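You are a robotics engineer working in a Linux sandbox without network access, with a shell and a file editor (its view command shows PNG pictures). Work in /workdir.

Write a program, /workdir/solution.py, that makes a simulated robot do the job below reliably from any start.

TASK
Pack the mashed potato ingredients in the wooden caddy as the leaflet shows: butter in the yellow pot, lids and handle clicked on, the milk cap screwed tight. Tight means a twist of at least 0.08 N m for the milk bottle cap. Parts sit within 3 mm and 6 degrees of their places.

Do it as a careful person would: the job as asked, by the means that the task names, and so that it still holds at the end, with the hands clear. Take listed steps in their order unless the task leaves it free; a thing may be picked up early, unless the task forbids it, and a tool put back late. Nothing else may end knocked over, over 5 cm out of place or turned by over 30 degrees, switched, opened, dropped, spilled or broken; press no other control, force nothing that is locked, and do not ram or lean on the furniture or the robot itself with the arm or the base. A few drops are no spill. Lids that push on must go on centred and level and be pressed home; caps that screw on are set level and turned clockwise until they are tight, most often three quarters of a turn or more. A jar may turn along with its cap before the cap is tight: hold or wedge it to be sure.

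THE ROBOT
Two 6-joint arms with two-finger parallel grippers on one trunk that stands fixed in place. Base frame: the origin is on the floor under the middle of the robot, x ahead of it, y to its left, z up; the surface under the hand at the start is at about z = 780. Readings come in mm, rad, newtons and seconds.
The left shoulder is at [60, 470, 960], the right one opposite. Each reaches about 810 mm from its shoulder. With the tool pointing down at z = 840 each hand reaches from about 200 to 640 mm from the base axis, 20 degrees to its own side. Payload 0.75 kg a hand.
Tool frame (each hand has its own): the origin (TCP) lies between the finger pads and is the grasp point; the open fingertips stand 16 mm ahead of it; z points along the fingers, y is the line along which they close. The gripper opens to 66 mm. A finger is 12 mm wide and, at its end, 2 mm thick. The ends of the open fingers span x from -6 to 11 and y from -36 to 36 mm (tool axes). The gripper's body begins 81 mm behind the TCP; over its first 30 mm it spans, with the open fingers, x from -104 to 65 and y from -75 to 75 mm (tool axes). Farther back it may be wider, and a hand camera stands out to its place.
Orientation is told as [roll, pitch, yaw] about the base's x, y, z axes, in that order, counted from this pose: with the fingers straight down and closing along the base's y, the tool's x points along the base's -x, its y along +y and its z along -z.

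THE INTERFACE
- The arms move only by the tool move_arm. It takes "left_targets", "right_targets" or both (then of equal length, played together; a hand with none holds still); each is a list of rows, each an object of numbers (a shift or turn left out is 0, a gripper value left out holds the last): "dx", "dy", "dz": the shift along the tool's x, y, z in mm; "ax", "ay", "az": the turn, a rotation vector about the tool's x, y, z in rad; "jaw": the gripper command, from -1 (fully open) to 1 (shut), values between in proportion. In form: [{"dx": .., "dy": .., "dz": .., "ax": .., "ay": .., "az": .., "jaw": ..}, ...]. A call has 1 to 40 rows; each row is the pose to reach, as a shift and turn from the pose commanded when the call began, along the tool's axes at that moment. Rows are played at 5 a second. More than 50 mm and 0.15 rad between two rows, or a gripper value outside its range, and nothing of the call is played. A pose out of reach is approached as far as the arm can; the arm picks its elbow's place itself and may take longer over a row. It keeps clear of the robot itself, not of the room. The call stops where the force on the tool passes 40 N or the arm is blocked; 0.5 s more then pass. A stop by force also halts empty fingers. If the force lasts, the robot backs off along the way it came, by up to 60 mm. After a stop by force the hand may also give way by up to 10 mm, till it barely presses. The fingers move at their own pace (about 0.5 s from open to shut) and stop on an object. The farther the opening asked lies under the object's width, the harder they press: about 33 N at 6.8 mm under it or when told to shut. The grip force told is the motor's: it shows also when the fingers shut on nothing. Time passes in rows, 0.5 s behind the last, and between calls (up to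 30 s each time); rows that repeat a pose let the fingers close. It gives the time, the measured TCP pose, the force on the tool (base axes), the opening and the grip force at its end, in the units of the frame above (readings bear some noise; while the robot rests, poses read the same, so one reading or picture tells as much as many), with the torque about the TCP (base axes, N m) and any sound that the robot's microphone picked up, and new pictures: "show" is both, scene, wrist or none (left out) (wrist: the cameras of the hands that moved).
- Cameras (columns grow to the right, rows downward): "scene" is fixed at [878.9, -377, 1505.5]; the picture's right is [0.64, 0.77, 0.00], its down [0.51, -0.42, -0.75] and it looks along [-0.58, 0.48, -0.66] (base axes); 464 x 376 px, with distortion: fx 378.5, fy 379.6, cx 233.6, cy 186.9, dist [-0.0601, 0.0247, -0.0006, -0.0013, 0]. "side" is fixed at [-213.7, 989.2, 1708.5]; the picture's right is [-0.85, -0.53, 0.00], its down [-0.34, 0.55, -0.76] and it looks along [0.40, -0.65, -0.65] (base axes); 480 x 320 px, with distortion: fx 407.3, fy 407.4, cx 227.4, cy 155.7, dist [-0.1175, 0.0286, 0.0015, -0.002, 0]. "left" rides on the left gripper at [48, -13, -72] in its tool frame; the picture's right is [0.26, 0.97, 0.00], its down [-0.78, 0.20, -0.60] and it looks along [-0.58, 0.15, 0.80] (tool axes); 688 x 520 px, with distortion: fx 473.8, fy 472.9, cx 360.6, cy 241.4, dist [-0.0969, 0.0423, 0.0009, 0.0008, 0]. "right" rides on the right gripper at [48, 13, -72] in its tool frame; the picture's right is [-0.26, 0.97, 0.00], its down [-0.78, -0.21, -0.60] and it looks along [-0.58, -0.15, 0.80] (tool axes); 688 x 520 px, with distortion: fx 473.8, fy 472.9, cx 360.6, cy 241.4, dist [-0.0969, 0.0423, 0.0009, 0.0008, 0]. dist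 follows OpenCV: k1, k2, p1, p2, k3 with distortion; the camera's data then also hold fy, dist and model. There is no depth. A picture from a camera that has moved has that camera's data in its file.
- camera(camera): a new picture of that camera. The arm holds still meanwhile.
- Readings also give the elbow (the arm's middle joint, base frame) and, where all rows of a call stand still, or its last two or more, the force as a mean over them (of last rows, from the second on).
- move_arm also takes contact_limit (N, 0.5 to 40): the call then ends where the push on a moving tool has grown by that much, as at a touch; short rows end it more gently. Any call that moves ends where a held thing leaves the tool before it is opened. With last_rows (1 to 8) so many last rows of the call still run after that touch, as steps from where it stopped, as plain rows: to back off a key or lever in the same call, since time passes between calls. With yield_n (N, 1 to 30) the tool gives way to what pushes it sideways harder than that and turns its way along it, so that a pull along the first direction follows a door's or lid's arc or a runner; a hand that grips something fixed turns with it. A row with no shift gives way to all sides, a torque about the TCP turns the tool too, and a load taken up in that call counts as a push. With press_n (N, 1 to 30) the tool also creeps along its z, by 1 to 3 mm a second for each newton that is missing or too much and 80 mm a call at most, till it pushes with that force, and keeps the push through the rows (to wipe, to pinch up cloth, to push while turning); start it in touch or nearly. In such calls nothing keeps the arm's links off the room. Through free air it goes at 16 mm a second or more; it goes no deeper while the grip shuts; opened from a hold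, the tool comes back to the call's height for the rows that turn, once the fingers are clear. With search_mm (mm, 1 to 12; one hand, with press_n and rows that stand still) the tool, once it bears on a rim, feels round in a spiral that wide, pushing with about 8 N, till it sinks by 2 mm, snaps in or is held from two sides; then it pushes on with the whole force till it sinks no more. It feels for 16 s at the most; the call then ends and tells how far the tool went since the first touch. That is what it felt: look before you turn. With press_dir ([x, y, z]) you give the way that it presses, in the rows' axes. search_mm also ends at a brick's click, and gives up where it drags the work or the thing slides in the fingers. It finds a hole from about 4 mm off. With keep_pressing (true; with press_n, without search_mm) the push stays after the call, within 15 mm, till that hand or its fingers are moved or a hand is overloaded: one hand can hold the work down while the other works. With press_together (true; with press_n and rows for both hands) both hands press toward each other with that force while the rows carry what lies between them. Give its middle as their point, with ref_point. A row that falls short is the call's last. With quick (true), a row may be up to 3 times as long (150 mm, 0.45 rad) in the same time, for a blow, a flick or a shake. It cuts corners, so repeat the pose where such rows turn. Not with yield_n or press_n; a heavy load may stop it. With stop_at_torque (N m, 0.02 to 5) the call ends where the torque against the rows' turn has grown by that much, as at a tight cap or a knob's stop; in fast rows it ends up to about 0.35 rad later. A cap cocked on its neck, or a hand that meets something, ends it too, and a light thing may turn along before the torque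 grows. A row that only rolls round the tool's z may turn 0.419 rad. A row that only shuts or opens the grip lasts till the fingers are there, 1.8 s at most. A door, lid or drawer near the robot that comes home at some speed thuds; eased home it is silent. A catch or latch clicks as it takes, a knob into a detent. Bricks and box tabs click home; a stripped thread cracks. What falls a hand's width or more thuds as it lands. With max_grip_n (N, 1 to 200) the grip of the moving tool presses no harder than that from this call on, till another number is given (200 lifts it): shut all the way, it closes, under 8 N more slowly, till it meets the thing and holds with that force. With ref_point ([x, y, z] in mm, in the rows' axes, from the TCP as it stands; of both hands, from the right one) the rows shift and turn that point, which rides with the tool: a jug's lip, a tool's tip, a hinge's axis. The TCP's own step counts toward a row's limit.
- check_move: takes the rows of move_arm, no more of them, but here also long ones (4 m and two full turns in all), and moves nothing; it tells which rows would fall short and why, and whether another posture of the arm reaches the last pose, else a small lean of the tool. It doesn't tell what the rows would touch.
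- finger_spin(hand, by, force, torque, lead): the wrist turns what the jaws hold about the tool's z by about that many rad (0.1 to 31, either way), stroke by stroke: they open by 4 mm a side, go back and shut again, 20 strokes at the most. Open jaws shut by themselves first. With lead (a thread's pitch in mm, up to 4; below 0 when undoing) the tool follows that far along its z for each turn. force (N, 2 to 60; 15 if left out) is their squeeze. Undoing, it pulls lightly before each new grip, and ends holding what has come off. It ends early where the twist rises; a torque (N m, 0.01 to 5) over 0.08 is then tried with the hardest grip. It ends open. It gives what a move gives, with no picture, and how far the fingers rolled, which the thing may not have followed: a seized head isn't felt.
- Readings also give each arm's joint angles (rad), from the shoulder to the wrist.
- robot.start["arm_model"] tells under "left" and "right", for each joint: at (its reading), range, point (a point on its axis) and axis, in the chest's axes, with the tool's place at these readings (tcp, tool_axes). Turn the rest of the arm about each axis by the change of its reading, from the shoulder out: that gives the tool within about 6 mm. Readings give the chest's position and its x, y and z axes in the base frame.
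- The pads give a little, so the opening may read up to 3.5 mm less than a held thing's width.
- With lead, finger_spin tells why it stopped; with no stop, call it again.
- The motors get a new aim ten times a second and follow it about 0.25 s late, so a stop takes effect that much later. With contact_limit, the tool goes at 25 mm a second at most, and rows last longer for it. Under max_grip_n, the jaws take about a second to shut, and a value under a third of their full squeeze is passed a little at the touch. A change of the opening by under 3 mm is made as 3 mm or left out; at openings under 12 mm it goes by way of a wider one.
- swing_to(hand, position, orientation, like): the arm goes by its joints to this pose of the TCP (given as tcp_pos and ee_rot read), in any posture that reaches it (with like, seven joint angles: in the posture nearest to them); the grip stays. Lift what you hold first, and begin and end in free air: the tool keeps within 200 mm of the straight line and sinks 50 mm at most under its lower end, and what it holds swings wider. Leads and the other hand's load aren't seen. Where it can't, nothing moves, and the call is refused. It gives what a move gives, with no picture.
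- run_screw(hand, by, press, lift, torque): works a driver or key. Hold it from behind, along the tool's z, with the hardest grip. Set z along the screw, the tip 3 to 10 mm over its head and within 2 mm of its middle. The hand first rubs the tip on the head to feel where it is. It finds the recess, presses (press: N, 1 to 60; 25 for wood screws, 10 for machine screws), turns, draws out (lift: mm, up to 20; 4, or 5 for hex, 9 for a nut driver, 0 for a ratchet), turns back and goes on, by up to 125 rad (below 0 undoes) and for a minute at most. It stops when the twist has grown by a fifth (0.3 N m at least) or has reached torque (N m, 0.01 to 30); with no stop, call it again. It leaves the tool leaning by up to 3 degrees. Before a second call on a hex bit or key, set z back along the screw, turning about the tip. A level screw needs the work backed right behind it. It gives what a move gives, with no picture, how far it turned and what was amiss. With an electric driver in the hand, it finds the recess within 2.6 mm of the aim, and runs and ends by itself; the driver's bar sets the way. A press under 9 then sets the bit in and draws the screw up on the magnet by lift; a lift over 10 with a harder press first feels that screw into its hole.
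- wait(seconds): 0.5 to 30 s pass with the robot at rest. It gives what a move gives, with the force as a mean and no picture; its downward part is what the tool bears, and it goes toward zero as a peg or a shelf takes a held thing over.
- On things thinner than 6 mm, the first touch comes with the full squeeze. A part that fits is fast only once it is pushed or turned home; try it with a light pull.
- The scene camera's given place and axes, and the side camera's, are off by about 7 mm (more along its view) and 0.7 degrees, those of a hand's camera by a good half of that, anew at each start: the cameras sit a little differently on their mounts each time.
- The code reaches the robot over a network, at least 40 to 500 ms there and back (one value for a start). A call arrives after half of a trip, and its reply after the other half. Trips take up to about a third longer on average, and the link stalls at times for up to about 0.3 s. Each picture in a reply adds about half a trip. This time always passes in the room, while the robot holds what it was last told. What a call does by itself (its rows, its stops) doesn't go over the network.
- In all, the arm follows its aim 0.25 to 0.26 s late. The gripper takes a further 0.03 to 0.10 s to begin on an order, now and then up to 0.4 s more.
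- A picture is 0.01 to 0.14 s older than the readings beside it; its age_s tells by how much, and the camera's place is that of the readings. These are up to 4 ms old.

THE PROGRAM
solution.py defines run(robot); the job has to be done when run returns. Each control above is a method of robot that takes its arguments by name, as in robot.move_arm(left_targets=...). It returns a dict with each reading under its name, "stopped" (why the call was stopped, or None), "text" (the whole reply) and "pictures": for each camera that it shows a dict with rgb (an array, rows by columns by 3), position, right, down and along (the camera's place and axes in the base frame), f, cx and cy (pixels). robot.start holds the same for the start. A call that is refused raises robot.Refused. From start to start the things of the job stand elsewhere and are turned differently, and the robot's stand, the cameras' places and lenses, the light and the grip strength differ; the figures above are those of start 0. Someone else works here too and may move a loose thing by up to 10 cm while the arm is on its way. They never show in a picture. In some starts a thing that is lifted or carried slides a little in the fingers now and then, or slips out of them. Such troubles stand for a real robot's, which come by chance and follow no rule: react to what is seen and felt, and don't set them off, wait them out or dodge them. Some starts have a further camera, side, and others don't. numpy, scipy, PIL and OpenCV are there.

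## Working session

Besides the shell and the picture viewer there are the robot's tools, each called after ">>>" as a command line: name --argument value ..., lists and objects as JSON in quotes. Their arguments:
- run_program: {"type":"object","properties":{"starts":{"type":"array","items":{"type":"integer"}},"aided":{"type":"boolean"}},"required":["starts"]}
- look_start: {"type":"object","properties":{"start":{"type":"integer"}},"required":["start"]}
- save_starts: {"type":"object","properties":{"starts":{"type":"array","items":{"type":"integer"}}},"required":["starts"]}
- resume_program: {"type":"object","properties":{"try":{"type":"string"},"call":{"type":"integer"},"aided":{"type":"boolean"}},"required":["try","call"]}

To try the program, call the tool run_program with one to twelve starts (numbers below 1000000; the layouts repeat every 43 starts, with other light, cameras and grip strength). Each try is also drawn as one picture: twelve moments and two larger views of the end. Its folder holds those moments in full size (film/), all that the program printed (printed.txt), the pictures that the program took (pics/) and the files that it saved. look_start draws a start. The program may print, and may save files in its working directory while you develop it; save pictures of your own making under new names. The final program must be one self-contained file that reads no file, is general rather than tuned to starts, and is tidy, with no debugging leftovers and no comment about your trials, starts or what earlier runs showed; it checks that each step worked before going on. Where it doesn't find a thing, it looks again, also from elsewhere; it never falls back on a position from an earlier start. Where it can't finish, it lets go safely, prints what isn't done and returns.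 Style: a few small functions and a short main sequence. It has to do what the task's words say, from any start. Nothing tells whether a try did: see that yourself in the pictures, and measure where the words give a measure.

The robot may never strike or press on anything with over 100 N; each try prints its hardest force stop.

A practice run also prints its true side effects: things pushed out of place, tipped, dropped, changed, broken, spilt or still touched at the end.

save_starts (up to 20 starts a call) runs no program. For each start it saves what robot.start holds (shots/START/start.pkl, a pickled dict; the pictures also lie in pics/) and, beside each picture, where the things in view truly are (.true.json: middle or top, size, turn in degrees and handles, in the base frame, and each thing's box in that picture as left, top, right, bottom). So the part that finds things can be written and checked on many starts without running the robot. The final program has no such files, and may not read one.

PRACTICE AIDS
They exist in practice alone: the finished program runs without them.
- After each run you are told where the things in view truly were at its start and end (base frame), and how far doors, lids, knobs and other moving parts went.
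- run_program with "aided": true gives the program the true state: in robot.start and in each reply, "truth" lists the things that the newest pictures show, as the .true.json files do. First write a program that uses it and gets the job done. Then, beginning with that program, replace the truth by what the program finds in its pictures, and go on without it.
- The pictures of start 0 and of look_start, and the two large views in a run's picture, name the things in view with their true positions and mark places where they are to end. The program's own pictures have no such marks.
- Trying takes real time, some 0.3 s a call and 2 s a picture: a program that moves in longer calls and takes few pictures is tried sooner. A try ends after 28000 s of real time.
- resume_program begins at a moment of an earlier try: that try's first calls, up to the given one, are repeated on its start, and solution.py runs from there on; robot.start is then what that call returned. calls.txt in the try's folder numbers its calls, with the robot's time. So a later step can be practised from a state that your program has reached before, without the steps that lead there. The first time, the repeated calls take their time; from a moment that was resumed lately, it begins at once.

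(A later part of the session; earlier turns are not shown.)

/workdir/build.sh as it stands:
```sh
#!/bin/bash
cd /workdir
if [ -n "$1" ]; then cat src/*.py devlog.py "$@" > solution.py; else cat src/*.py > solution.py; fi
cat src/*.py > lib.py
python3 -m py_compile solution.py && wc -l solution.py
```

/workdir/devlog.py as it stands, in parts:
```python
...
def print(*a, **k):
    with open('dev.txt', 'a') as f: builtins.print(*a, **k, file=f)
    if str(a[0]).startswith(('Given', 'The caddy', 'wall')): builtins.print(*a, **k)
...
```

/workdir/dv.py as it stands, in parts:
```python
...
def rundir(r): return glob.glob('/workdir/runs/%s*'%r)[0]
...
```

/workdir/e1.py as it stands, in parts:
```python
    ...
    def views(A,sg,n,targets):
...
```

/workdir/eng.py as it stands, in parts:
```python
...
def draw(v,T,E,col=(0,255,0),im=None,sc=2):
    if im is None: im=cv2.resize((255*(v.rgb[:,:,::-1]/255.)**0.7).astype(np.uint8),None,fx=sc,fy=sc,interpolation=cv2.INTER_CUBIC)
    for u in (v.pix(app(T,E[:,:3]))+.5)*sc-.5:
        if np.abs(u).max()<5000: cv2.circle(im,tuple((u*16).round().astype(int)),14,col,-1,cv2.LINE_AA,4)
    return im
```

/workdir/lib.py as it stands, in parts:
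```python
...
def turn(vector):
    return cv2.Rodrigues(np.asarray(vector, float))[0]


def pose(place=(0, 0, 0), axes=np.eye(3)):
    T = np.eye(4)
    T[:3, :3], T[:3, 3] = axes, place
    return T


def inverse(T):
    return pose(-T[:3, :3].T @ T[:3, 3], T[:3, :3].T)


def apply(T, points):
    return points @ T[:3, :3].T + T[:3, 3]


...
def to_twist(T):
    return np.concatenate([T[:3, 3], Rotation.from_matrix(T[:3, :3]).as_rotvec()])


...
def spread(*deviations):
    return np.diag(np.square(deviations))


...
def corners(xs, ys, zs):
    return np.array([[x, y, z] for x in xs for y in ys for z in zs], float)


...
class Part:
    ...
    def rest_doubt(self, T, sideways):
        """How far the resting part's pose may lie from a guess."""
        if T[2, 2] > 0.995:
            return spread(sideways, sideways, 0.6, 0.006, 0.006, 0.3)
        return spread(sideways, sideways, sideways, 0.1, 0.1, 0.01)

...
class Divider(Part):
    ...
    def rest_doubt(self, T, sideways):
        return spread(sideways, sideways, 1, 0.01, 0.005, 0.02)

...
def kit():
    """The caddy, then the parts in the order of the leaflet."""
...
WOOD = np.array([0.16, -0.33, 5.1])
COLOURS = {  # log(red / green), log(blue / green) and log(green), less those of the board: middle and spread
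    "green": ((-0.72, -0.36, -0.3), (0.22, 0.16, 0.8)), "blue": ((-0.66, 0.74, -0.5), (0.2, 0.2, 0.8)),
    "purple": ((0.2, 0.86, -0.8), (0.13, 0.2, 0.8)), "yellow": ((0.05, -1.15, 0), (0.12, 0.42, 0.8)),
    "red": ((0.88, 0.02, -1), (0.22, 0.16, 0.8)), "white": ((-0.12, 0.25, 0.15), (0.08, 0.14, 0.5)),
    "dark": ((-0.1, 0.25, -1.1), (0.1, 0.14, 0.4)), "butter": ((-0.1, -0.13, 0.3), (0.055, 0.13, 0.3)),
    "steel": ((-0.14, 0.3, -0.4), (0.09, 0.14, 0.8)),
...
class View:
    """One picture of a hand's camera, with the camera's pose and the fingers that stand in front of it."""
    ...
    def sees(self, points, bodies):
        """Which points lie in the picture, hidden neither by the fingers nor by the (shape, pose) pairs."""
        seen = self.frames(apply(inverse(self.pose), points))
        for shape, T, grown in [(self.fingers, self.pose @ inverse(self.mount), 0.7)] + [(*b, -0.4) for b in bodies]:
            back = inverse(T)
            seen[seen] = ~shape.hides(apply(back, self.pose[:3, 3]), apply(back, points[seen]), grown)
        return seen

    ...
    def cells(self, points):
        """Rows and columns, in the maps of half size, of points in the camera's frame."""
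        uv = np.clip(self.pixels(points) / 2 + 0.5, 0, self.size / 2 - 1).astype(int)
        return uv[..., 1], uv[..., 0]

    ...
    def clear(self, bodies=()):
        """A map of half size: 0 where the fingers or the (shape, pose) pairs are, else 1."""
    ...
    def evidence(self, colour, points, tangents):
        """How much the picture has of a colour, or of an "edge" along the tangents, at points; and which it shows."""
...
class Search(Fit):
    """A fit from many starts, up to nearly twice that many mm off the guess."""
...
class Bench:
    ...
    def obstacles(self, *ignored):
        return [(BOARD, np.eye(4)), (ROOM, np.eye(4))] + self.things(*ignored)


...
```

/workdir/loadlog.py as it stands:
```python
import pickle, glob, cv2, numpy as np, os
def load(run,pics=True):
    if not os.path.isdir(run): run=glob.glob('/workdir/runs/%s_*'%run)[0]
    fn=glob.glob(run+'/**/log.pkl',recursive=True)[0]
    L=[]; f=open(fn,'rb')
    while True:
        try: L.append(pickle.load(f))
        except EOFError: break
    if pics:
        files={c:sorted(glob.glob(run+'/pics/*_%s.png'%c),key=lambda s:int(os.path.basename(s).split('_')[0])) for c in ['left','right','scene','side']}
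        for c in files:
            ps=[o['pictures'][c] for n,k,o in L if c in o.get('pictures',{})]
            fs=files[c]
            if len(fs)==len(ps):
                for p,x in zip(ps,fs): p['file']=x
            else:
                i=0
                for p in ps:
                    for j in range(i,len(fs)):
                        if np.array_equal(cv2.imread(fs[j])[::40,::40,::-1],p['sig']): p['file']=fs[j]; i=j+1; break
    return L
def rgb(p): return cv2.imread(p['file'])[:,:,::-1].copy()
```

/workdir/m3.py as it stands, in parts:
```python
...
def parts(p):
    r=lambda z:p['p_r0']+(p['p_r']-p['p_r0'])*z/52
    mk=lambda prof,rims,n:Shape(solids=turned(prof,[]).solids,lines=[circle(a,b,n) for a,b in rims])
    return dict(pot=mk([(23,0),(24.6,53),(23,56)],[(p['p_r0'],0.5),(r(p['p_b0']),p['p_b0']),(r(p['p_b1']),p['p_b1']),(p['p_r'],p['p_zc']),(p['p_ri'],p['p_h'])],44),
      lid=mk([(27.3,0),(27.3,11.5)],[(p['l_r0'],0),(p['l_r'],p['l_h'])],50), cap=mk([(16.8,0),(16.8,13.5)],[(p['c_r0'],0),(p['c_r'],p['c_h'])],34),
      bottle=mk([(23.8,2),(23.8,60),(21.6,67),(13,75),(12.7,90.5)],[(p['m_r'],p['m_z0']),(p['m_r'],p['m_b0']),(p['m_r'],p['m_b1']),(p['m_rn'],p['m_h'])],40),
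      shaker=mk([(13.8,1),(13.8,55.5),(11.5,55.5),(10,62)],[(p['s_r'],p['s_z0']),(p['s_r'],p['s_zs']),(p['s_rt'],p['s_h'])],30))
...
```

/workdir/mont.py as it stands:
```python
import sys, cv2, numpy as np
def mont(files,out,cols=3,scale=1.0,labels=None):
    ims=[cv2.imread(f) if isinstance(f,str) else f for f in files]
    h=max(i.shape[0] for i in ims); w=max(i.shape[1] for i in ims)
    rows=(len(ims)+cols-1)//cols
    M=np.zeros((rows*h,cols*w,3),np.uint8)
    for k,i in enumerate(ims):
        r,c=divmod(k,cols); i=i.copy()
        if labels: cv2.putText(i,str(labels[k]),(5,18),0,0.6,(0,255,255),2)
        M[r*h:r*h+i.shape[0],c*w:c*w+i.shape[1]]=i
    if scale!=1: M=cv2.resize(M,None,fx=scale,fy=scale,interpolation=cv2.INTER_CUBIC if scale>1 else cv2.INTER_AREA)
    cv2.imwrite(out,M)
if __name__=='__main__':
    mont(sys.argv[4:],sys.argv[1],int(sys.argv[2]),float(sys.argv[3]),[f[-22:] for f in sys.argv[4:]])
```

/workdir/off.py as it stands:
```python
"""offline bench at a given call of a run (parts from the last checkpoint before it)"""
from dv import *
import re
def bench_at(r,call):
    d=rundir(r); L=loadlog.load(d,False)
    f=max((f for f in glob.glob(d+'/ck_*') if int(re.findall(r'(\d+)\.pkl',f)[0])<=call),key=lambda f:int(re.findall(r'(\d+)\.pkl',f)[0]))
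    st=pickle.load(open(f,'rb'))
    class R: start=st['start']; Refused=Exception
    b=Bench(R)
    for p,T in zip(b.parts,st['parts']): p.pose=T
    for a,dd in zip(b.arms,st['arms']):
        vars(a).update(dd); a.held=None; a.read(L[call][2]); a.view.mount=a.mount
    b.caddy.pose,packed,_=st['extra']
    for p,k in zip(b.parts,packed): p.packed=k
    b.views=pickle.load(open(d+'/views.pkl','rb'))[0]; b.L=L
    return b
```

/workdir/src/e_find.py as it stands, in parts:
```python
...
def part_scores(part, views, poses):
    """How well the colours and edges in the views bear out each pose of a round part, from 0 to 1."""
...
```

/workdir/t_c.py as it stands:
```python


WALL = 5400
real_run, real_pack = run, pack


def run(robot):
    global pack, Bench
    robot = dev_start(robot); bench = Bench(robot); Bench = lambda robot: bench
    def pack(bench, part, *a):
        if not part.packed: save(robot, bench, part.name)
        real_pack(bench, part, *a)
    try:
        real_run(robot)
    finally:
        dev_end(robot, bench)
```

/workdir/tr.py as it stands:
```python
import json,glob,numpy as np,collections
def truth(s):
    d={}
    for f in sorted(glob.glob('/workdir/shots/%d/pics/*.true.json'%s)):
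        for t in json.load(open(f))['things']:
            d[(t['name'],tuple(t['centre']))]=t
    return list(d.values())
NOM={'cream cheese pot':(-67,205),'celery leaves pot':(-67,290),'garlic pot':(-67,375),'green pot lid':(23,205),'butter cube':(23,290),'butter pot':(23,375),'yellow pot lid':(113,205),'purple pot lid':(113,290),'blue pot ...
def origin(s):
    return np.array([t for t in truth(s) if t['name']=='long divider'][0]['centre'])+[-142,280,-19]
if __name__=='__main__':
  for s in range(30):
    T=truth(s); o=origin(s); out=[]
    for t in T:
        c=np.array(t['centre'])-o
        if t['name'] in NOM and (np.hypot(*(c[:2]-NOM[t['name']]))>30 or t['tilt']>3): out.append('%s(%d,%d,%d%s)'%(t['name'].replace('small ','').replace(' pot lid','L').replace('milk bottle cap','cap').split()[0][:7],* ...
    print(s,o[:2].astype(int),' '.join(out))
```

```bash
cd /workdir && cat src/f_move.py src/j_fit.py
```

```text
# ---------------------------------------------------------------- moving about

class Bench:
    """The two arms and the parts, as far as they are known."""

    def __init__(self, robot):
        self.robot, (self.caddy, *self.parts) = robot, kit()
        self.arms = [Arm(robot, "left"), Arm(robot, "right")]
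        self.arms[0].other, self.arms[1].other = self.arms[::-1]

    def things(self, *ignored):
        """The parts that lie about, as (shape, pose) pairs."""
        held = [arm.held for arm in self.arms]
        return [part.body for part in [self.caddy, *self.parts] if part.pose is not None and part not in (*ignored, *held)]

    def obstacles(self, *ignored):
        return [(BOARD, np.eye(4)), (ROOM, np.eye(4))] + self.things(*ignored)


def cheapest(options, surcharge):
    """Of sorted (cost, option) pairs, the one that costs least with its surcharge."""
    best = np.inf, None
    for cost, option in options:
        if cost >= best[0]:
            break
        best = min(best, (cost + surcharge(option), option), key=first)
    return best


def choices(options, surcharge, apart):
    """The cheapest of (cost, posture) pairs one after another, each that far (rad) from those before it."""
    options = sorted(options, key=first)
    while (q := cheapest(options, surcharge)[1]) is not None:
        yield q
        options = [option for option in options if np.abs(option[1] - q).max() > apart]


def raised(arm, q, height):
    """A posture above q with the tool at that height, drawn in towards the shoulder as far as reach demands."""
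    T = arm.true(q)
    inward = unit((arm.base[:3, 3] - T[:3, 3]) * [1, 1, 0])
    for pull in (0, 15, 35, 60, 100, 150):
        above = arm.angles(shifted(T, max(height - T[2, 3], 0) * Z + pull * inward))
        if arm.room(above) >= min(arm.room(q) - 0.01, 0.05):
            return above
    return q


def tilt_of(arm, q):
    """How far (rad) the held part is from upright in that posture."""
    return angle_between((arm.true(q) @ arm.grasp)[:3, 2], Z) if arm.held else 0


def upright(arm, q, most):
    """The posture near q, with the wrist where it is, in which the held part leans by no more than that."""
    if tilt_of(arm, q) <= most:
        return q
    wrist, axis = arm.forearm(q)[:3, 3], unit(np.cross((arm.true(q) @ arm.grasp)[:3, 2], Z))
    return arm.angles(pose(wrist, turn(axis * (tilt_of(arm, q) - most))) @ pose(-wrist) @ arm.true(q))


def route(bench, arm, goal):
    """Postures that lead up, across and down to the goal at the least height that keeps well clear, or None."""
    bodies, ends = bench.obstacles() + arm.other.bodies, (arm.joints, goal)
    gaps = lambda dots: np.array([clearance(dots, [body], 25) for body in bodies])
    least = np.minimum(np.minimum(*(gaps(arm.dots(q)) for q in ends)) - 2, 8)
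    level = partial(upright, arm, most=max(tilt_of(arm, q) for q in ends) + 0.04)

    def leg(a, b, margin):
        way = list(map(level, arm.arc(a, b))) if np.abs(a - b).max() > 1e-3 else []
        order = way[len(way) // 2:] + way[:len(way) // 2]
        return way if all((gaps(arm.dots(q)) > margin).all() for q in order) else None

    def exits(end):
        for change in np.random.default_rng(0).normal(0, 0.2, (120, 6)):
            q = raised(arm, level(end + change), 120)
            if arm.room(q) > 0 and gaps(arm.dots(q)).min() > 20 and leg(end, q, least) is not None:
                yield q

    lifts = [[raised(arm, q, height) for q in ends] for height in (-100, 80, 105, 130, 160, 200, 260, 330)]
    odd_ways = ((least, detour, pair) for pair in zip(*map(exits, ends)) for detour in (0, 1))
    for margin, detour, (out, back) in chain(product((20, 10, least), (0, 1), lifts), odd_ways):
        stops = [out, *[arm.home] * detour, back]
        legs = [(a, b, margin) for a, b in zip(stops, stops[1:])] + [(arm.joints, out, least), (back, goal, least)]
        ways = list(takewhile(lambda way: way is not None, (leg(*leg_ends) for leg_ends in legs)))
        if len(ways) == len(legs):
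            return (ways[-2] + sum(ways[:-2], []) + ways[-1])[:-1] + [goal]
    return None


def travel(bench, arm, goal):
    way = route(bench, arm, goal) if np.abs(goal - arm.joints).max() > 0.01 else []
    if way is None:
        raise Trouble(f"the {arm.hand} hand finds no free way")
    arm.follow(way)


def park(bench, arm):
    if np.abs(arm.home - arm.joints).max() > 0.1:
        travel(bench, arm, arm.home)


def aim(bench, arm, target, distance, heading, dip=1.1, sights=np.zeros((0, 3)), covers=()):
    """Brings the camera near a wanted view of the target, where it sees the sights; headings count to the other side."""
    bodies, view = bench.obstacles() + arm.other.bodies, copy(arm.view)

    def surcharge(q):
        if arm.room(q) < 0.02 or clearance(arm.dots(q), bodies) < 15:
            return np.inf
        view.pose = arm.true(q) @ arm.mount
        hidden = (~view.sees(sights, [*covers, *arm.other.bodies])).sum() / max(len(sights), 1)
        return 5 * hidden + (45 - clearance(arm.dots(q), arm.other.bodies, 45)) / 20

    changes = product(np.arange(-1.6, 1.7, 0.2), np.arange(-0.5, 0.31, 0.1), (0.9, 1, 1.15, 1.3, 1.5))
    options = [(abs(swing) + 1.5 * abs(nod) + 3 * abs(scale - 1),
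                arm.angles(camera_pose(arm, np.array(target), distance * scale, swing - arm.side * heading, dip + nod)))
               for swing, nod, scale in changes]
    for q in islice(choices(options, surcharge, 0.3), 4):
        with suppress(Trouble):
            return travel(bench, arm, q)
    raise Trouble(f"the {arm.hand} hand cannot look at {np.round(target)}")


def caddy_guesses(bench, view):
    """Ever wider sets of poses at which to look for the caddy."""
    here = levelled(bench.caddy.pose, 0)
    yield [here]
    yield [shifted(here, by) for by in corners((-10, 0, 10), (-10, 0, 10), [0])]
    if np.linalg.norm((view.pose - here)[:3, 3]) > 250:
        yield [levelled(search_caddy(view, reach), 0) for reach in (0.15, 0.3, 0.5)]


def track(bench, view, covers=()):
    """Follows the caddy, which slides when it is touched, and with it all that is packed; tells whether it is seen."""
    dividers = [part for part in bench.parts if part.packed and part.kind == "divider"]
    shape = sum((part.shape.moved(part.place) for part in dividers), CADDY)
    doubt, bodies = spread(3, 3, 1.5, 0.005, 0.005, 0.02), [*bench.things(bench.caddy, *dividers), *covers]
    for guesses in caddy_guesses(bench, view):
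        fit = max((Search(shape, T, doubt, [view], bodies) for T in guesses), key=lambda fit: fit.quality)
        note(view, 'track', bench.caddy, fit)  # dev
        if fit.quality > 0.55 and fit.count > 40:
            move_caddy(bench, fit.pose)
            return True
    return False


def move_caddy(bench, T):
    change, bench.caddy.pose = T @ inverse(bench.caddy.pose), T
    for part in bench.parts:
        if part.packed:
            part.pose = change @ part.pose


def look(arm):
    """A new picture, with what the hands hide in it."""
    view = arm.snap()
    view.covers = arm.other.bodies
    return view


def find_caddy(bench, arm):
    """Finds the camera's mount and the caddy, from one view after another until one fits."""
    views = [arm.view]
    for distance, heading in ((470, 0.9), (400, 0.6), (430, 1.1), (380, 0.2), (450, 0.7), (350, 0.9)):
        aim(bench, arm, (0, 0, 0), distance, heading)
        views.append(arm.snap())
        arm.base = inverse(search_caddy(views[-1])) @ arm.base
        if len(views) > 2 and fit_mount(arm, views) and locate(arm, views[-1], [], 3):
            return
    raise Trouble(f"the {arm.hand} camera does not find the caddy")


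# ---------------------------------------------------------------- fitting parts

SHARES = np.linspace(0, 1, 36)[1:, None]
SWAY = (0.4 + 0.6 * SHARES) * np.sin(7 * np.pi * SHARES)
SPIRAL = SHARES * np.c_[np.cos(8 * np.pi * SHARES), np.sin(8 * np.pi * SHARES)]


def askew(part, along, first_across, first_height, second_across, second_height):
    """A long part's pose in its goal's frame, from a shift along it and the places of its two ends."""
    ends = np.array([[along, first_across, first_height], [along, second_across, second_height]])
    _, yaw, pitch = (ends[0] - ends[1]) / (2 * part.half)
    return pose(ends.mean(0), turn([0, -pitch, yaw]))


def divider_move(part, first_end, second_end):
    """Start, end and wander of a divider's next rub, by its ends' heights: the crossing, each end in turn, then down."""
    now = (0, 0, first_end, 0, second_end)
    if not part.slots[0] and first_end + second_end > 68:
        return (0, 0, 41, 0, 41), (0, 0, 29, 0, 29), SWAY * (2, 5, 0, 5, 0)
    if first_end > 21:
        return np.minimum(now, (-2.5, 0, 27, 0, 32)), (2.5, 0, 17, 0, 28), SWAY * (0, 7, 0, 0, 0)
    if second_end > 21:
        return (2.5, 0, 18, 0, min(second_end + 2, 29)), (4, 0, 16, 0, 13), SWAY * (0, 2, 0, 8, 0)
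    return now, (0, 0, -5, 0, -5), SWAY * (0, 2, 0, 2, 0)


def handle_move(part, first_end, second_end):
    """The same for the handle: one leg after the other, then down."""
    now = (0, 0, first_end, 0, second_end)
    if first_end > 19:
        return (-1, 0, 26, 0, 34), (-1, 0, 14, 0, 27), 4 * SPIRAL @ np.eye(2, 5)
    if second_end > 19:
        return now, (0, 0, 12, 0, 11), SWAY * (0, 0, 0, 8, 0)
    return now, (0, 0, 0, 0, 0), SWAY * (0, 1, 0, 1, 0)


def observe(bench, eye, part, headings):
    """Views of a long part above its place, taken by the free hand's camera along these headings."""
    sights = apply(part.goal, corners(np.linspace(-part.half, part.half, 6), [0], np.linspace(28, part.height + 25, 4)))
    for heading in headings:
        aim(bench, eye, sights.mean(0) - 25 * Z, 230 + part.height, heading, 0.8, sights)
        yield look(eye)


def ends_of(arm, part):
    """The goal of a held long part and its ends' misses; the first end is the lower one, or the one nearer the arm."""
    tip = lambda T: apply(T, part.half * X)
    held = min(spins(arm.tool @ arm.grasp, np.pi), key=lambda T: 30 * tip(T)[2] + np.linalg.norm(tip(T) - arm.base[:3, 3]))
    arm.grasp = inverse(arm.tool) @ held
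    goal = max(spins(part.goal, np.pi), key=lambda T: T[:3, 0] @ held[:3, 0])
    ends = corners((part.half, -part.half), [0], [16])
    return goal, apply(inverse(goal) @ held, ends) - ends


def put_back(bench, arm):
    """Draws the caddy back, by the part that sits in it, to where it stood at first."""
    drift = levelled(bench.caddy.pose, 0)
    if strides(np.eye(4), drift, 7, 0.05) > 1:
        arm.reach(inverse(drift) @ arm.tool, 2)
        move_caddy(bench, np.eye(4))
        watch(bench, arm, [look(arm.other)])


def slot_in(bench, arm, part, move, slack):
    """Works a long part into its place, while the other hand watches its ends; lifts it where it sticks."""
    upward, lowest, stuck, headings = arm.grasp[:3, 2], np.inf, 0, np.array([0.3, 1.3])
    for attempt in range(24):
        headings = headings[::-1]
        if not watch(bench, arm, list(observe(bench, arm.other, part, headings))):
            headings = np.array([0.3, 1.3]) + 0.5 * np.cos(2 * attempt)
            continue
        goal, ends = ends_of(arm, part)
        heights, astray = ends[:, 2], ((np.abs(ends[:, :2]).max(1) > 6) & (ends[:, 2] < 18)).any()
        stuck, lowest = (stuck + 1) * (heights.sum() > lowest - 3), min(lowest, heights.sum())
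        print('   ends', np.round(ends[0], 1), np.round(ends[1], 1))  # dev
        if heights.max() < slack + 1.5 * stuck and not astray:
            return put_back(bench, arm)
        if angle_between(upward, arm.grasp[:3, 2]) > 0.3:
            break
        if stuck > 2 or astray:
            arm.reach(shifted(arm.tool, (part.depth + 6 - heights.min()) * Z), 3)
            lowest = np.inf
        else:
            rub(arm, lambda *numbers: goal @ askew(part, *numbers), *move(part, *heights))
    raise Trouble(f"the {part.name} does not go in")


def fit_divider(bench, arm, part):
    slot_in(bench, arm, part, divider_move, 3)


def push_home(bench, arm, part):
    """Presses the held part till it snaps: in the grip, then, harder than the grip can hold, with the fingertips."""
    if arm.press((8, 14, 19)):
        return
    release(arm)
    if isinstance(part, Round) and track(bench, view := look(arm)):
        spot(bench, part, view)
    tips = pose([*apply(part.pose, part.height * Z)[:2], part.goal[2, 3] + part.height + 2], arm.tool[:3, :3]) @ pose(-TIP)
    arm.reach(shifted(tips, 16 * Z))
    arm.trim(shifted(tips, 16 * Z), 1.5)
    arm.set_jaws(5)
    with suppress(Trouble):
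        arm.reach(tips, 2)
        arm.press((20, 26, 31, 36, 42))
    arm.set_jaws(18)
    arm.reach(shifted(tips, 25 * Z))
    arm.set_jaws(OPEN)
    if "snap" not in arm.heard:
        raise Trouble(f"the {part.name} does not snap home")


def fit_handle(bench, arm, part):
    slot_in(bench, arm, part, handle_move, 7)
    park(bench, arm.other)
    push_home(bench, arm, part)


def fit_lid(bench, arm, part):
    goal = sight(bench, arm)
    bring(arm, goal, 11, 0.8)
    bring(arm, goal, 0, step=2.5)
    push_home(bench, arm, part)


def fit_pot(bench, arm, part):
    bring(arm, sight(bench, arm), part.depth + 8, 2.5)


def fit_butter(bench, arm, part):
    goal = sight(bench, arm)
    fingers = apply(inverse(arm.grasp), finger_shape(part.width + part.opening).dots(2))
    lowest = part.seat.height - part.place[2, 3] - fingers[np.hypot(*fingers[:, :2].T) > 22, 2].min()
    bring(arm, goal, part.depth + 8, 1)
    bring(arm, goal, lowest, 1, 2.5)


def settle(bench, arm, rest):
    """Rubs the held part into its ring or over its neck, till it rests at that height above its goal."""
    for radius in (1.5, 3, 2, 4, 3):
        goal = shifted(sight(bench, arm), rest * Z)
        bring(arm, goal, 14, 1)
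        rub(arm, lambda *by: shifted(goal, by), (0, 0, 11), (0, 0, 3), radius * SPIRAL @ np.eye(2, 3))
        bring(arm, goal, -1)
        if (arm.tool @ arm.grasp - goal)[2, 3] < 5:
            return goal
        bring(arm, goal, 22)
    raise Trouble(f"the {arm.held.name} does not settle")


def fit_shaker(bench, arm, part):
    bring(arm, sight(bench, arm), part.depth + 8)
    bring(arm, facing(arm, part.goal), 17)
    settle(bench, arm, 0)


def sweep(bench, arm, place):
    """The postures before and after a place, clockwise, through which the hand can turn what it holds there."""
    bodies = bench.obstacles(arm.held.seat) + arm.other.bodies
    free = lambda q: arm.room(q) > -0.03 and clearance(arm.dots(q), bodies) > 5
    posture = lambda spin: arm.angles(place @ pose(axes=turn(spin * Z)) @ inverse(arm.grasp))
    back, on = (list(takewhile(free, map(posture, side * np.arange(0.05, 1.3, 0.1)))) for side in (1, -1))
    return back[::-1], on


def fit_cap(bench, arm, part):
    """Turns the cap on in strokes, with the bottle pressed down and wedged in a corner, till the twist stays high."""
    if not part.seated(arm.tool @ arm.grasp):
        goal = settle(bench, arm, 3)
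        arm.bear([arm.joints] + sweep(bench, arm, goal)[1], -6 * Z)
    corner = facing(arm, part.seat.goal @ shifted(part.place, (-10, 10, 1)))
    bring(arm, corner, 1)
    stroke, turns, tight = sum(sweep(bench, arm, corner), []), 0, 0
    while tight < 2:
        if turns > 4 or len(stroke) < 5:
            raise Trouble("the cap does not get tight")
        arm.set_jaws(part.width + 10)
        arm.play([q for q in stroke[::-1] if q[5] < arm.joints[5]] + stroke[:1])
        arm.trim(arm.true(stroke[0]), 1.5)
        arm.set_jaws(0)
        if not fills(arm, part):
            raise Trouble("the cap has come off")
        twist = arm.bear(stroke, (-2.5, 2.5, -13 if turns < 2.2 else -18))
        turns, tight = turns + 0.1 * len(stroke) / (2 * np.pi), (tight + 1) * (twist > 0.125)
        print('    stroke', len(stroke), 'turns %.2f twist %.2f' % (turns, twist), arm.gap, arm.heard)  # dev


FITS = {"divider": fit_divider, "pot": fit_pot, "cube": fit_butter, "lid": fit_lid, "bottle": fit_pot, "cap": fit_cap,
        "shaker": fit_shaker, "top": fit_lid, "handle": fit_handle}
```

```bash
cd /workdir && cat > sp.py <<'EOF'
"""sp.py RUN call part : replay spot"""
from off import *
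import sys
def view_at(r,call):
    d=rundir(r); out,_=pickle.load(open(d+'/views.pkl','rb')); L=loadlog.load(d)
    o=[o for o in out if o['call']>=call][0]
    p=L[o['call']][2]['pictures'][o['hand']]; p['rgb']=loadlog.rgb(p); v=View(p,o['mount'],o['gap']); v.pose=o['pose']; return v,o
if __name__=='__main__':
    r='041_start52'; b=bench_at(r,94); v,o=view_at(r,94); part=b.parts[0]
    T=o['items'][0][1]
    # recover guess
    for x,y in ((-102,75),(-102,50),(-102,100)):
        G=pose([x,y,0],turn(np.pi/2*Z))
        print(x,y,np.round((T-G)[:3,3],1))
    G=pose([-102,75,0],turn(np.pi/2*Z))
    doubt = part.rest_doubt(G, 3) + spread(0, 0, 1.5, 0, 0, 0)
    fit=Search(part.shape,G,doubt,[v],b.obstacles(part))
    print(fit.quality,fit.count,np.round((fit.pose-G)[:3,3],1), np.round(to_twist(inverse(G)@fit.pose)*[1,1,1,57,57,57],1))
    ims=[draw(v,[(part.shape,G,(255,0,255))],1,r=12)[::-1,::-1].copy(),draw(v,[(part.shape,fit.pose,(255,0,255))],1,r=12)[::-1,::-1].copy()]
    mont(ims,'v/a.png',2,1,['guess','fit'])
EOF
./build.sh t_c.py; python3 sp.py
```

```text
2031 solution.py
-102 75 [-16.4   8.5   1.7]
-102 50 [-16.4  33.5   1.7]
-102 100 [-16.4 -16.5   1.7]
0.5845121995613501 190 [-1.6 -0.  -0.6] [-0.   1.6 -0.6 -0.3  0.  -0.6]
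```

View /workdir/v/a.png

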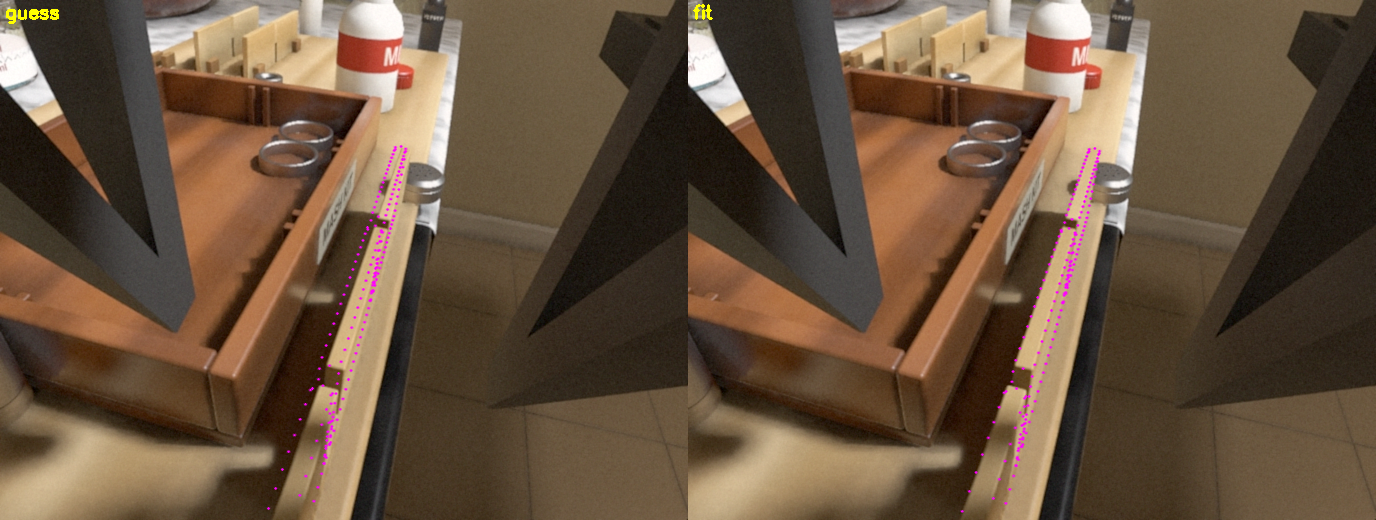

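```bash
cd /workdir && nproc && cat > cc.py <<'EOF'
from dv import *
import sys, lib
from multiprocessing import Pool
COLOURS['wood']=((0,0,-0.1),(0.15,0.25,0.8))
def one(r):
    d=rundir(r); out,_=pickle.load(open(d+'/views.pkl','rb')); L=loadlog.load(d); K={p.name:p for p in kit()}
    res=[]
    for o in out:
        its=[(n,T) for n,T in o['items'] if n not in('caddy','handle') and n!=o['held']]
        if not its: continue
        p=L[o['call']][2]['pictures'][o['hand']]
        try: p['rgb']=loadlog.rgb(p)
        except Exception as e: continue
        v=View(p,o['mount'],o['gap']); v.pose=o['pose']
        held=[(K[o['held']].shape,o['tool']@o['grasp'])] if o['held'] else []
        v.mask=v.clear(held)
        for n,T in its:
            part=K[n]
            if part.kind=='divider':
                pts=apply(inverse(v.pose)@T,corners(np.linspace(8-part.half,part.half-8,14),[0],(12,22,32)))
                val,seen=v.evidence('wood',pts,None); s=(val*seen).sum()/max(seen.sum(),1)
            else: s=part_scores(part,[v],T[None])[0]
            res.append((r,o['call'],n,part.kind,bool(held),float(s)))
        p.pop('rgb')
    return res
if __name__=='__main__':
    rs=['041_start%d'%s for s in (46,52,56,1,4,15,21,22,27)]
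    with Pool(3) as P: R=sum(P.map(one,rs),[])
    pickle.dump(R,open('cc.pkl','wb'))
    for k in ('divider','pot','cube','lid','bottle','cap','shaker','top'):
        for h in (False,True):
            S=sorted((x for x in R if x[3]==k and x[4]==h),key=lambda x:x[5])
            if S: print(k,h,len(S),np.round(np.percentile([x[5] for x in S],[5,25,50,90]),2),[(x[0][9:],x[1],round(x[5],2)) for x in S[:(14 if k=='divider' else 5)]])
EOF
time python3 cc.py
```

```text
2
divider False 637 [0.06 0.13 0.27 0.77] [('46', 108, 0.02), ('46', 106, 0.03), ('46', 130, 0.03), ('46', 129, 0.03), ('4', 147, 0.03), ('15', 140, 0.03), ('4', 147, 0.03), ('4', 147, 0.03), ('46', 199, 0.04), ('46', 199, 0.04), ('46', 199, 0.04), ('46', 200, 0.04), ('46', 200, 0.04), ('15', 145, 0.04)]
pot False 68 [0.   0.31 0.43 0.55] [('1', 263, 0.0), ('1', 282, 0.0), ('1', 300, 0.0), ('4', 264, 0.0), ('4', 280, 0.0)]
pot True 41 [0.   0.03 0.14 0.34] [('46', 358, 0.0), ('46', 390, 0.0), ('56', 407, 0.0), ('4', 387, 0.0), ('21', 314, 0.0)]
cube False 17 [0.11 0.18 0.3  0.39] [('21', 324, 0.04), ('22', 325, 0.12), ('1', 303, 0.13), ('15', 278, 0.17), ('1', 324, 0.18)]
lid False 140 [0.36 0.49 0.54 0.6 ] [('15', 645, 0.1), ('21', 369, 0.25), ('46', 477, 0.29), ('56', 485, 0.33), ('46', 406, 0.34)]
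bottle False 16 [0.19 0.44 0.48 0.55] [('15', 435, 0.18), ('4', 425, 0.2), ('1', 458, 0.35), ('56', 533, 0.42), ('27', 524, 0.45)]
bottle True 8 [0.09 0.26 0.32 0.37] [('22', 471, 0.0), ('15', 445, 0.26), ('27', 536, 0.26), ('1', 470, 0.3), ('46', 544, 0.33)]
cap False 38 [0.36 0.48 0.51 0.57] [('56', 537, 0.28), ('27', 527, 0.34), ('22', 772, 0.37), ('4', 428, 0.37), ('46', 537, 0.38)]
shaker False 33 [0.33 0.39 0.46 0.54] [('22', 624, 0.29), ('21', 614, 0.32), ('22', 595, 0.34), ('56', 625, 0.35), ('4', 535, 0.37)]
shaker True 16 [0.23 0.29 0.39 0.48] [('27', 748, 0.15), ('21', 679, 0.26), ('15', 614, 0.28), ('56', 680, 0.29), ('22', 670, 0.29)]
top False 70 [0.34 0.57 0.62 0.68] [('22', 663, 0.13), ('22', 660, 0.25), ('56', 651, 0.26), ('27', 712, 0.34), ('27', 735, 0.35)]
real	0m43.066s
user	1m17.387s
sys	0m3.073s
```

```bash
cd /workdir && cat > cc2.py <<'EOF'
from dv import *
import sys, lib
def one(r):
    d=rundir(r); out,_=pickle.load(open(d+'/views.pkl','rb')); L=loadlog.load(d); K={p.name:p for p in kit()}
    for o in out:
        its=[(n,T) for n,T in o['items'] if 'divider' in n]
        if len(o['items'])!=1 or not its or o['held']: continue
        p=L[o['call']][2]['pictures'][o['hand']]; p['rgb']=loadlog.rgb(p)
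        v=View(p,o['mount'],o['gap']); v.pose=o['pose']; n,T=its[0]; part=K[n]
        pts=apply(T,corners(np.linspace(8-part.half,part.half-8,14),[0],(12,22,32))); pts=pts[v.sees(pts,[])]
        t=v.tints[v.cells(apply(inverse(v.pose),pts))]-WOOD
        print(r[9:],o['call'],n[:6],len(pts),np.round(np.median(t,0),2))
        p.pop('rgb')
for s in (46,52,56,1,4,15,21,22,27): one('041_start%d'%s)
EOF
python3 cc2.py
```

```text
46 72 long d 34 [ 0.01 -0.09  0.  ]
46 166 left s 42 [-0.02 -0.02  0.13]
46 208 right  40 [ 0.   -0.04  0.05]
52 70 long d 28 [ 0.   -0.04 -0.37]
52 94 long d 31 [-0.11  0.32 -1.81]
52 108 long d 34 [-0.12  0.32 -1.65]
52 122 long d 34 [-0.11  0.31 -1.71]
52 138 long d 34 [-0.11  0.3  -1.76]
52 153 long d 34 [-0.11  0.31 -1.64]
52 169 long d 34 [-0.11  0.3  -1.68]
52 184 long d 34 [-0.11  0.31 -1.71]
52 199 long d 33 [-0.    0.17 -1.46]
52 216 long d 35 [-0.09  0.29 -1.58]
52 230 long d 34 [-0.12  0.32 -1.49]
52 244 long d 34 [-0.12  0.31 -1.53]
56 68 long d 31 [ 0.06 -0.08  0.01]
56 112 left s 41 [-0.01 -0.01  0.21]
56 162 right  40 [ 0.02 -0.03  0.21]
1 68 long d 30 [ 0.02 -0.03  0.17]
1 119 left s 40 [-0.01 -0.    0.3 ]
1 171 right  40 [-0.02  0.01  0.3 ]
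4 69 long d 30 [ 0.02 -0.06  0.15]
4 108 left s 40 [ 0.01 -0.04  0.13]
4 157 right  41 [ 0.   -0.03  0.17]
15 68 long d 30 [ 0.   -0.05  0.09]
15 106 left s 40 [-0.03 -0.    0.27]
15 157 right  28 [-0.03 -0.    0.15]
21 71 long d 32 [ 0.05 -0.06  0.14]
21 118 left s 42 [ 0.03 -0.06  0.16]
21 169 right  40 [ 0.   -0.02  0.31]
22 70 long d 34 [ 0.06 -0.09 -0.1 ]
22 109 left s 39 [ 0.05 -0.07  0.03]
22 127 left s 39 [ 0.02 -0.08 -0.12]
22 175 right  40 [ 0.04 -0.05  0.09]
27 68 long d 27 [-0.01 -0.02 -0.33]
27 96 long d 30 [ 0.05 -0.1  -0.52]
27 141 left s 27 [ 0.   -0.03 -0.09]
27 161 left s 42 [ 0.03 -0.09 -0.31]
27 224 right  42 [-0.03  0.01  0.02]
```

```bash
cd /workdir && for s in 46 56 1 4 15 21 22 27; do grep -h "spot " runs/041_start$s/dev.txt | awk -v s=$s '{line=$0; gsub(/.*\[/,"",line); split(line,a," "); q=$0; gsub(/.* q/,"",q); q=q+0; if (a[1]^2+a[2]^2>25 || q<0.62) print s, $0}'; done
```

```text
46     spot purple pot q0.08 n158 [-4.2 -1.2 -0.8 0.0 -0.0 0.0]
46     spot pepper top q0.84 n77 [2.6 -4.5 0.6 -0.0 -0.0 -0.0]
46     spot green lid q0.59 n79 [-0.7 -0.1 0.5 -0.1 -0.1 0.0]
46     spot blue lid q0.58 n79 [-0.2 0.3 0.5 -0.0 -0.2 0.0]
46     spot purple lid q0.55 n79 [-0.3 0.2 0.9 -0.0 -0.1 0.0]
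46     spot handle q0.77 n162 [-1.1 -5.8 1.2 0.1 -0.4 0.3]
46     spot green lid q0.61 n79 [-0.1 0.2 0.4 -0.1 -0.1 0.0]
56     spot yellow pot q0.32 n155 [7.0 -1.7 0.5 -0.0 0.2 0.0]
56     spot yellow pot q0.60 n126 [0.2 -0.5 -0.2 0.1 0.0 0.0]
56     spot yellow lid q0.55 n80 [-0.2 -1.2 0.7 -0.1 -0.1 -0.0]
56     spot green lid q0.57 n80 [-1.0 0.6 1.1 -0.2 -0.1 -0.0]
56     spot blue lid q0.60 n79 [0.1 -0.0 0.5 -0.2 -0.1 -0.0]
56     spot purple lid q0.55 n79 [-0.9 0.2 1.3 -0.1 -0.1 0.0]
56     spot blue lid q0.61 n70 [-0.1 -0.0 0.3 -0.0 -0.0 0.0]
4     spot right short divider q0.59 n128 [-0.9 0.4 -0.2 0.0 -0.2 -0.1]
15     spot green lid q0.62 n18 [4.1 -7.3 0.1 -0.0 0.0 0.0]
15     spot green lid q0.80 n68 [-3.9 6.1 0.6 0.1 -0.1 0.0]
21     spot butter q0.87 n49 [0.2 5.0 -0.8 -0.0 -0.1 0.9]
22     spot handle q0.84 n165 [-2.1 6.9 0.9 -0.1 -0.2 0.1]
27     spot right short divider q0.58 n124 [0.1 1.6 -1.1 0.2 -0.4 0.1]
27     spot yellow pot q0.04 n188 [1.7 -1.9 0.3 0.0 0.0 -0.0]
27     spot butter q0.95 n32 [-3.4 4.0 -0.0 -0.1 0.0 0.2]
27     spot handle q0.77 n189 [-1.8 4.9 2.1 0.3 -0.1 0.3]
```

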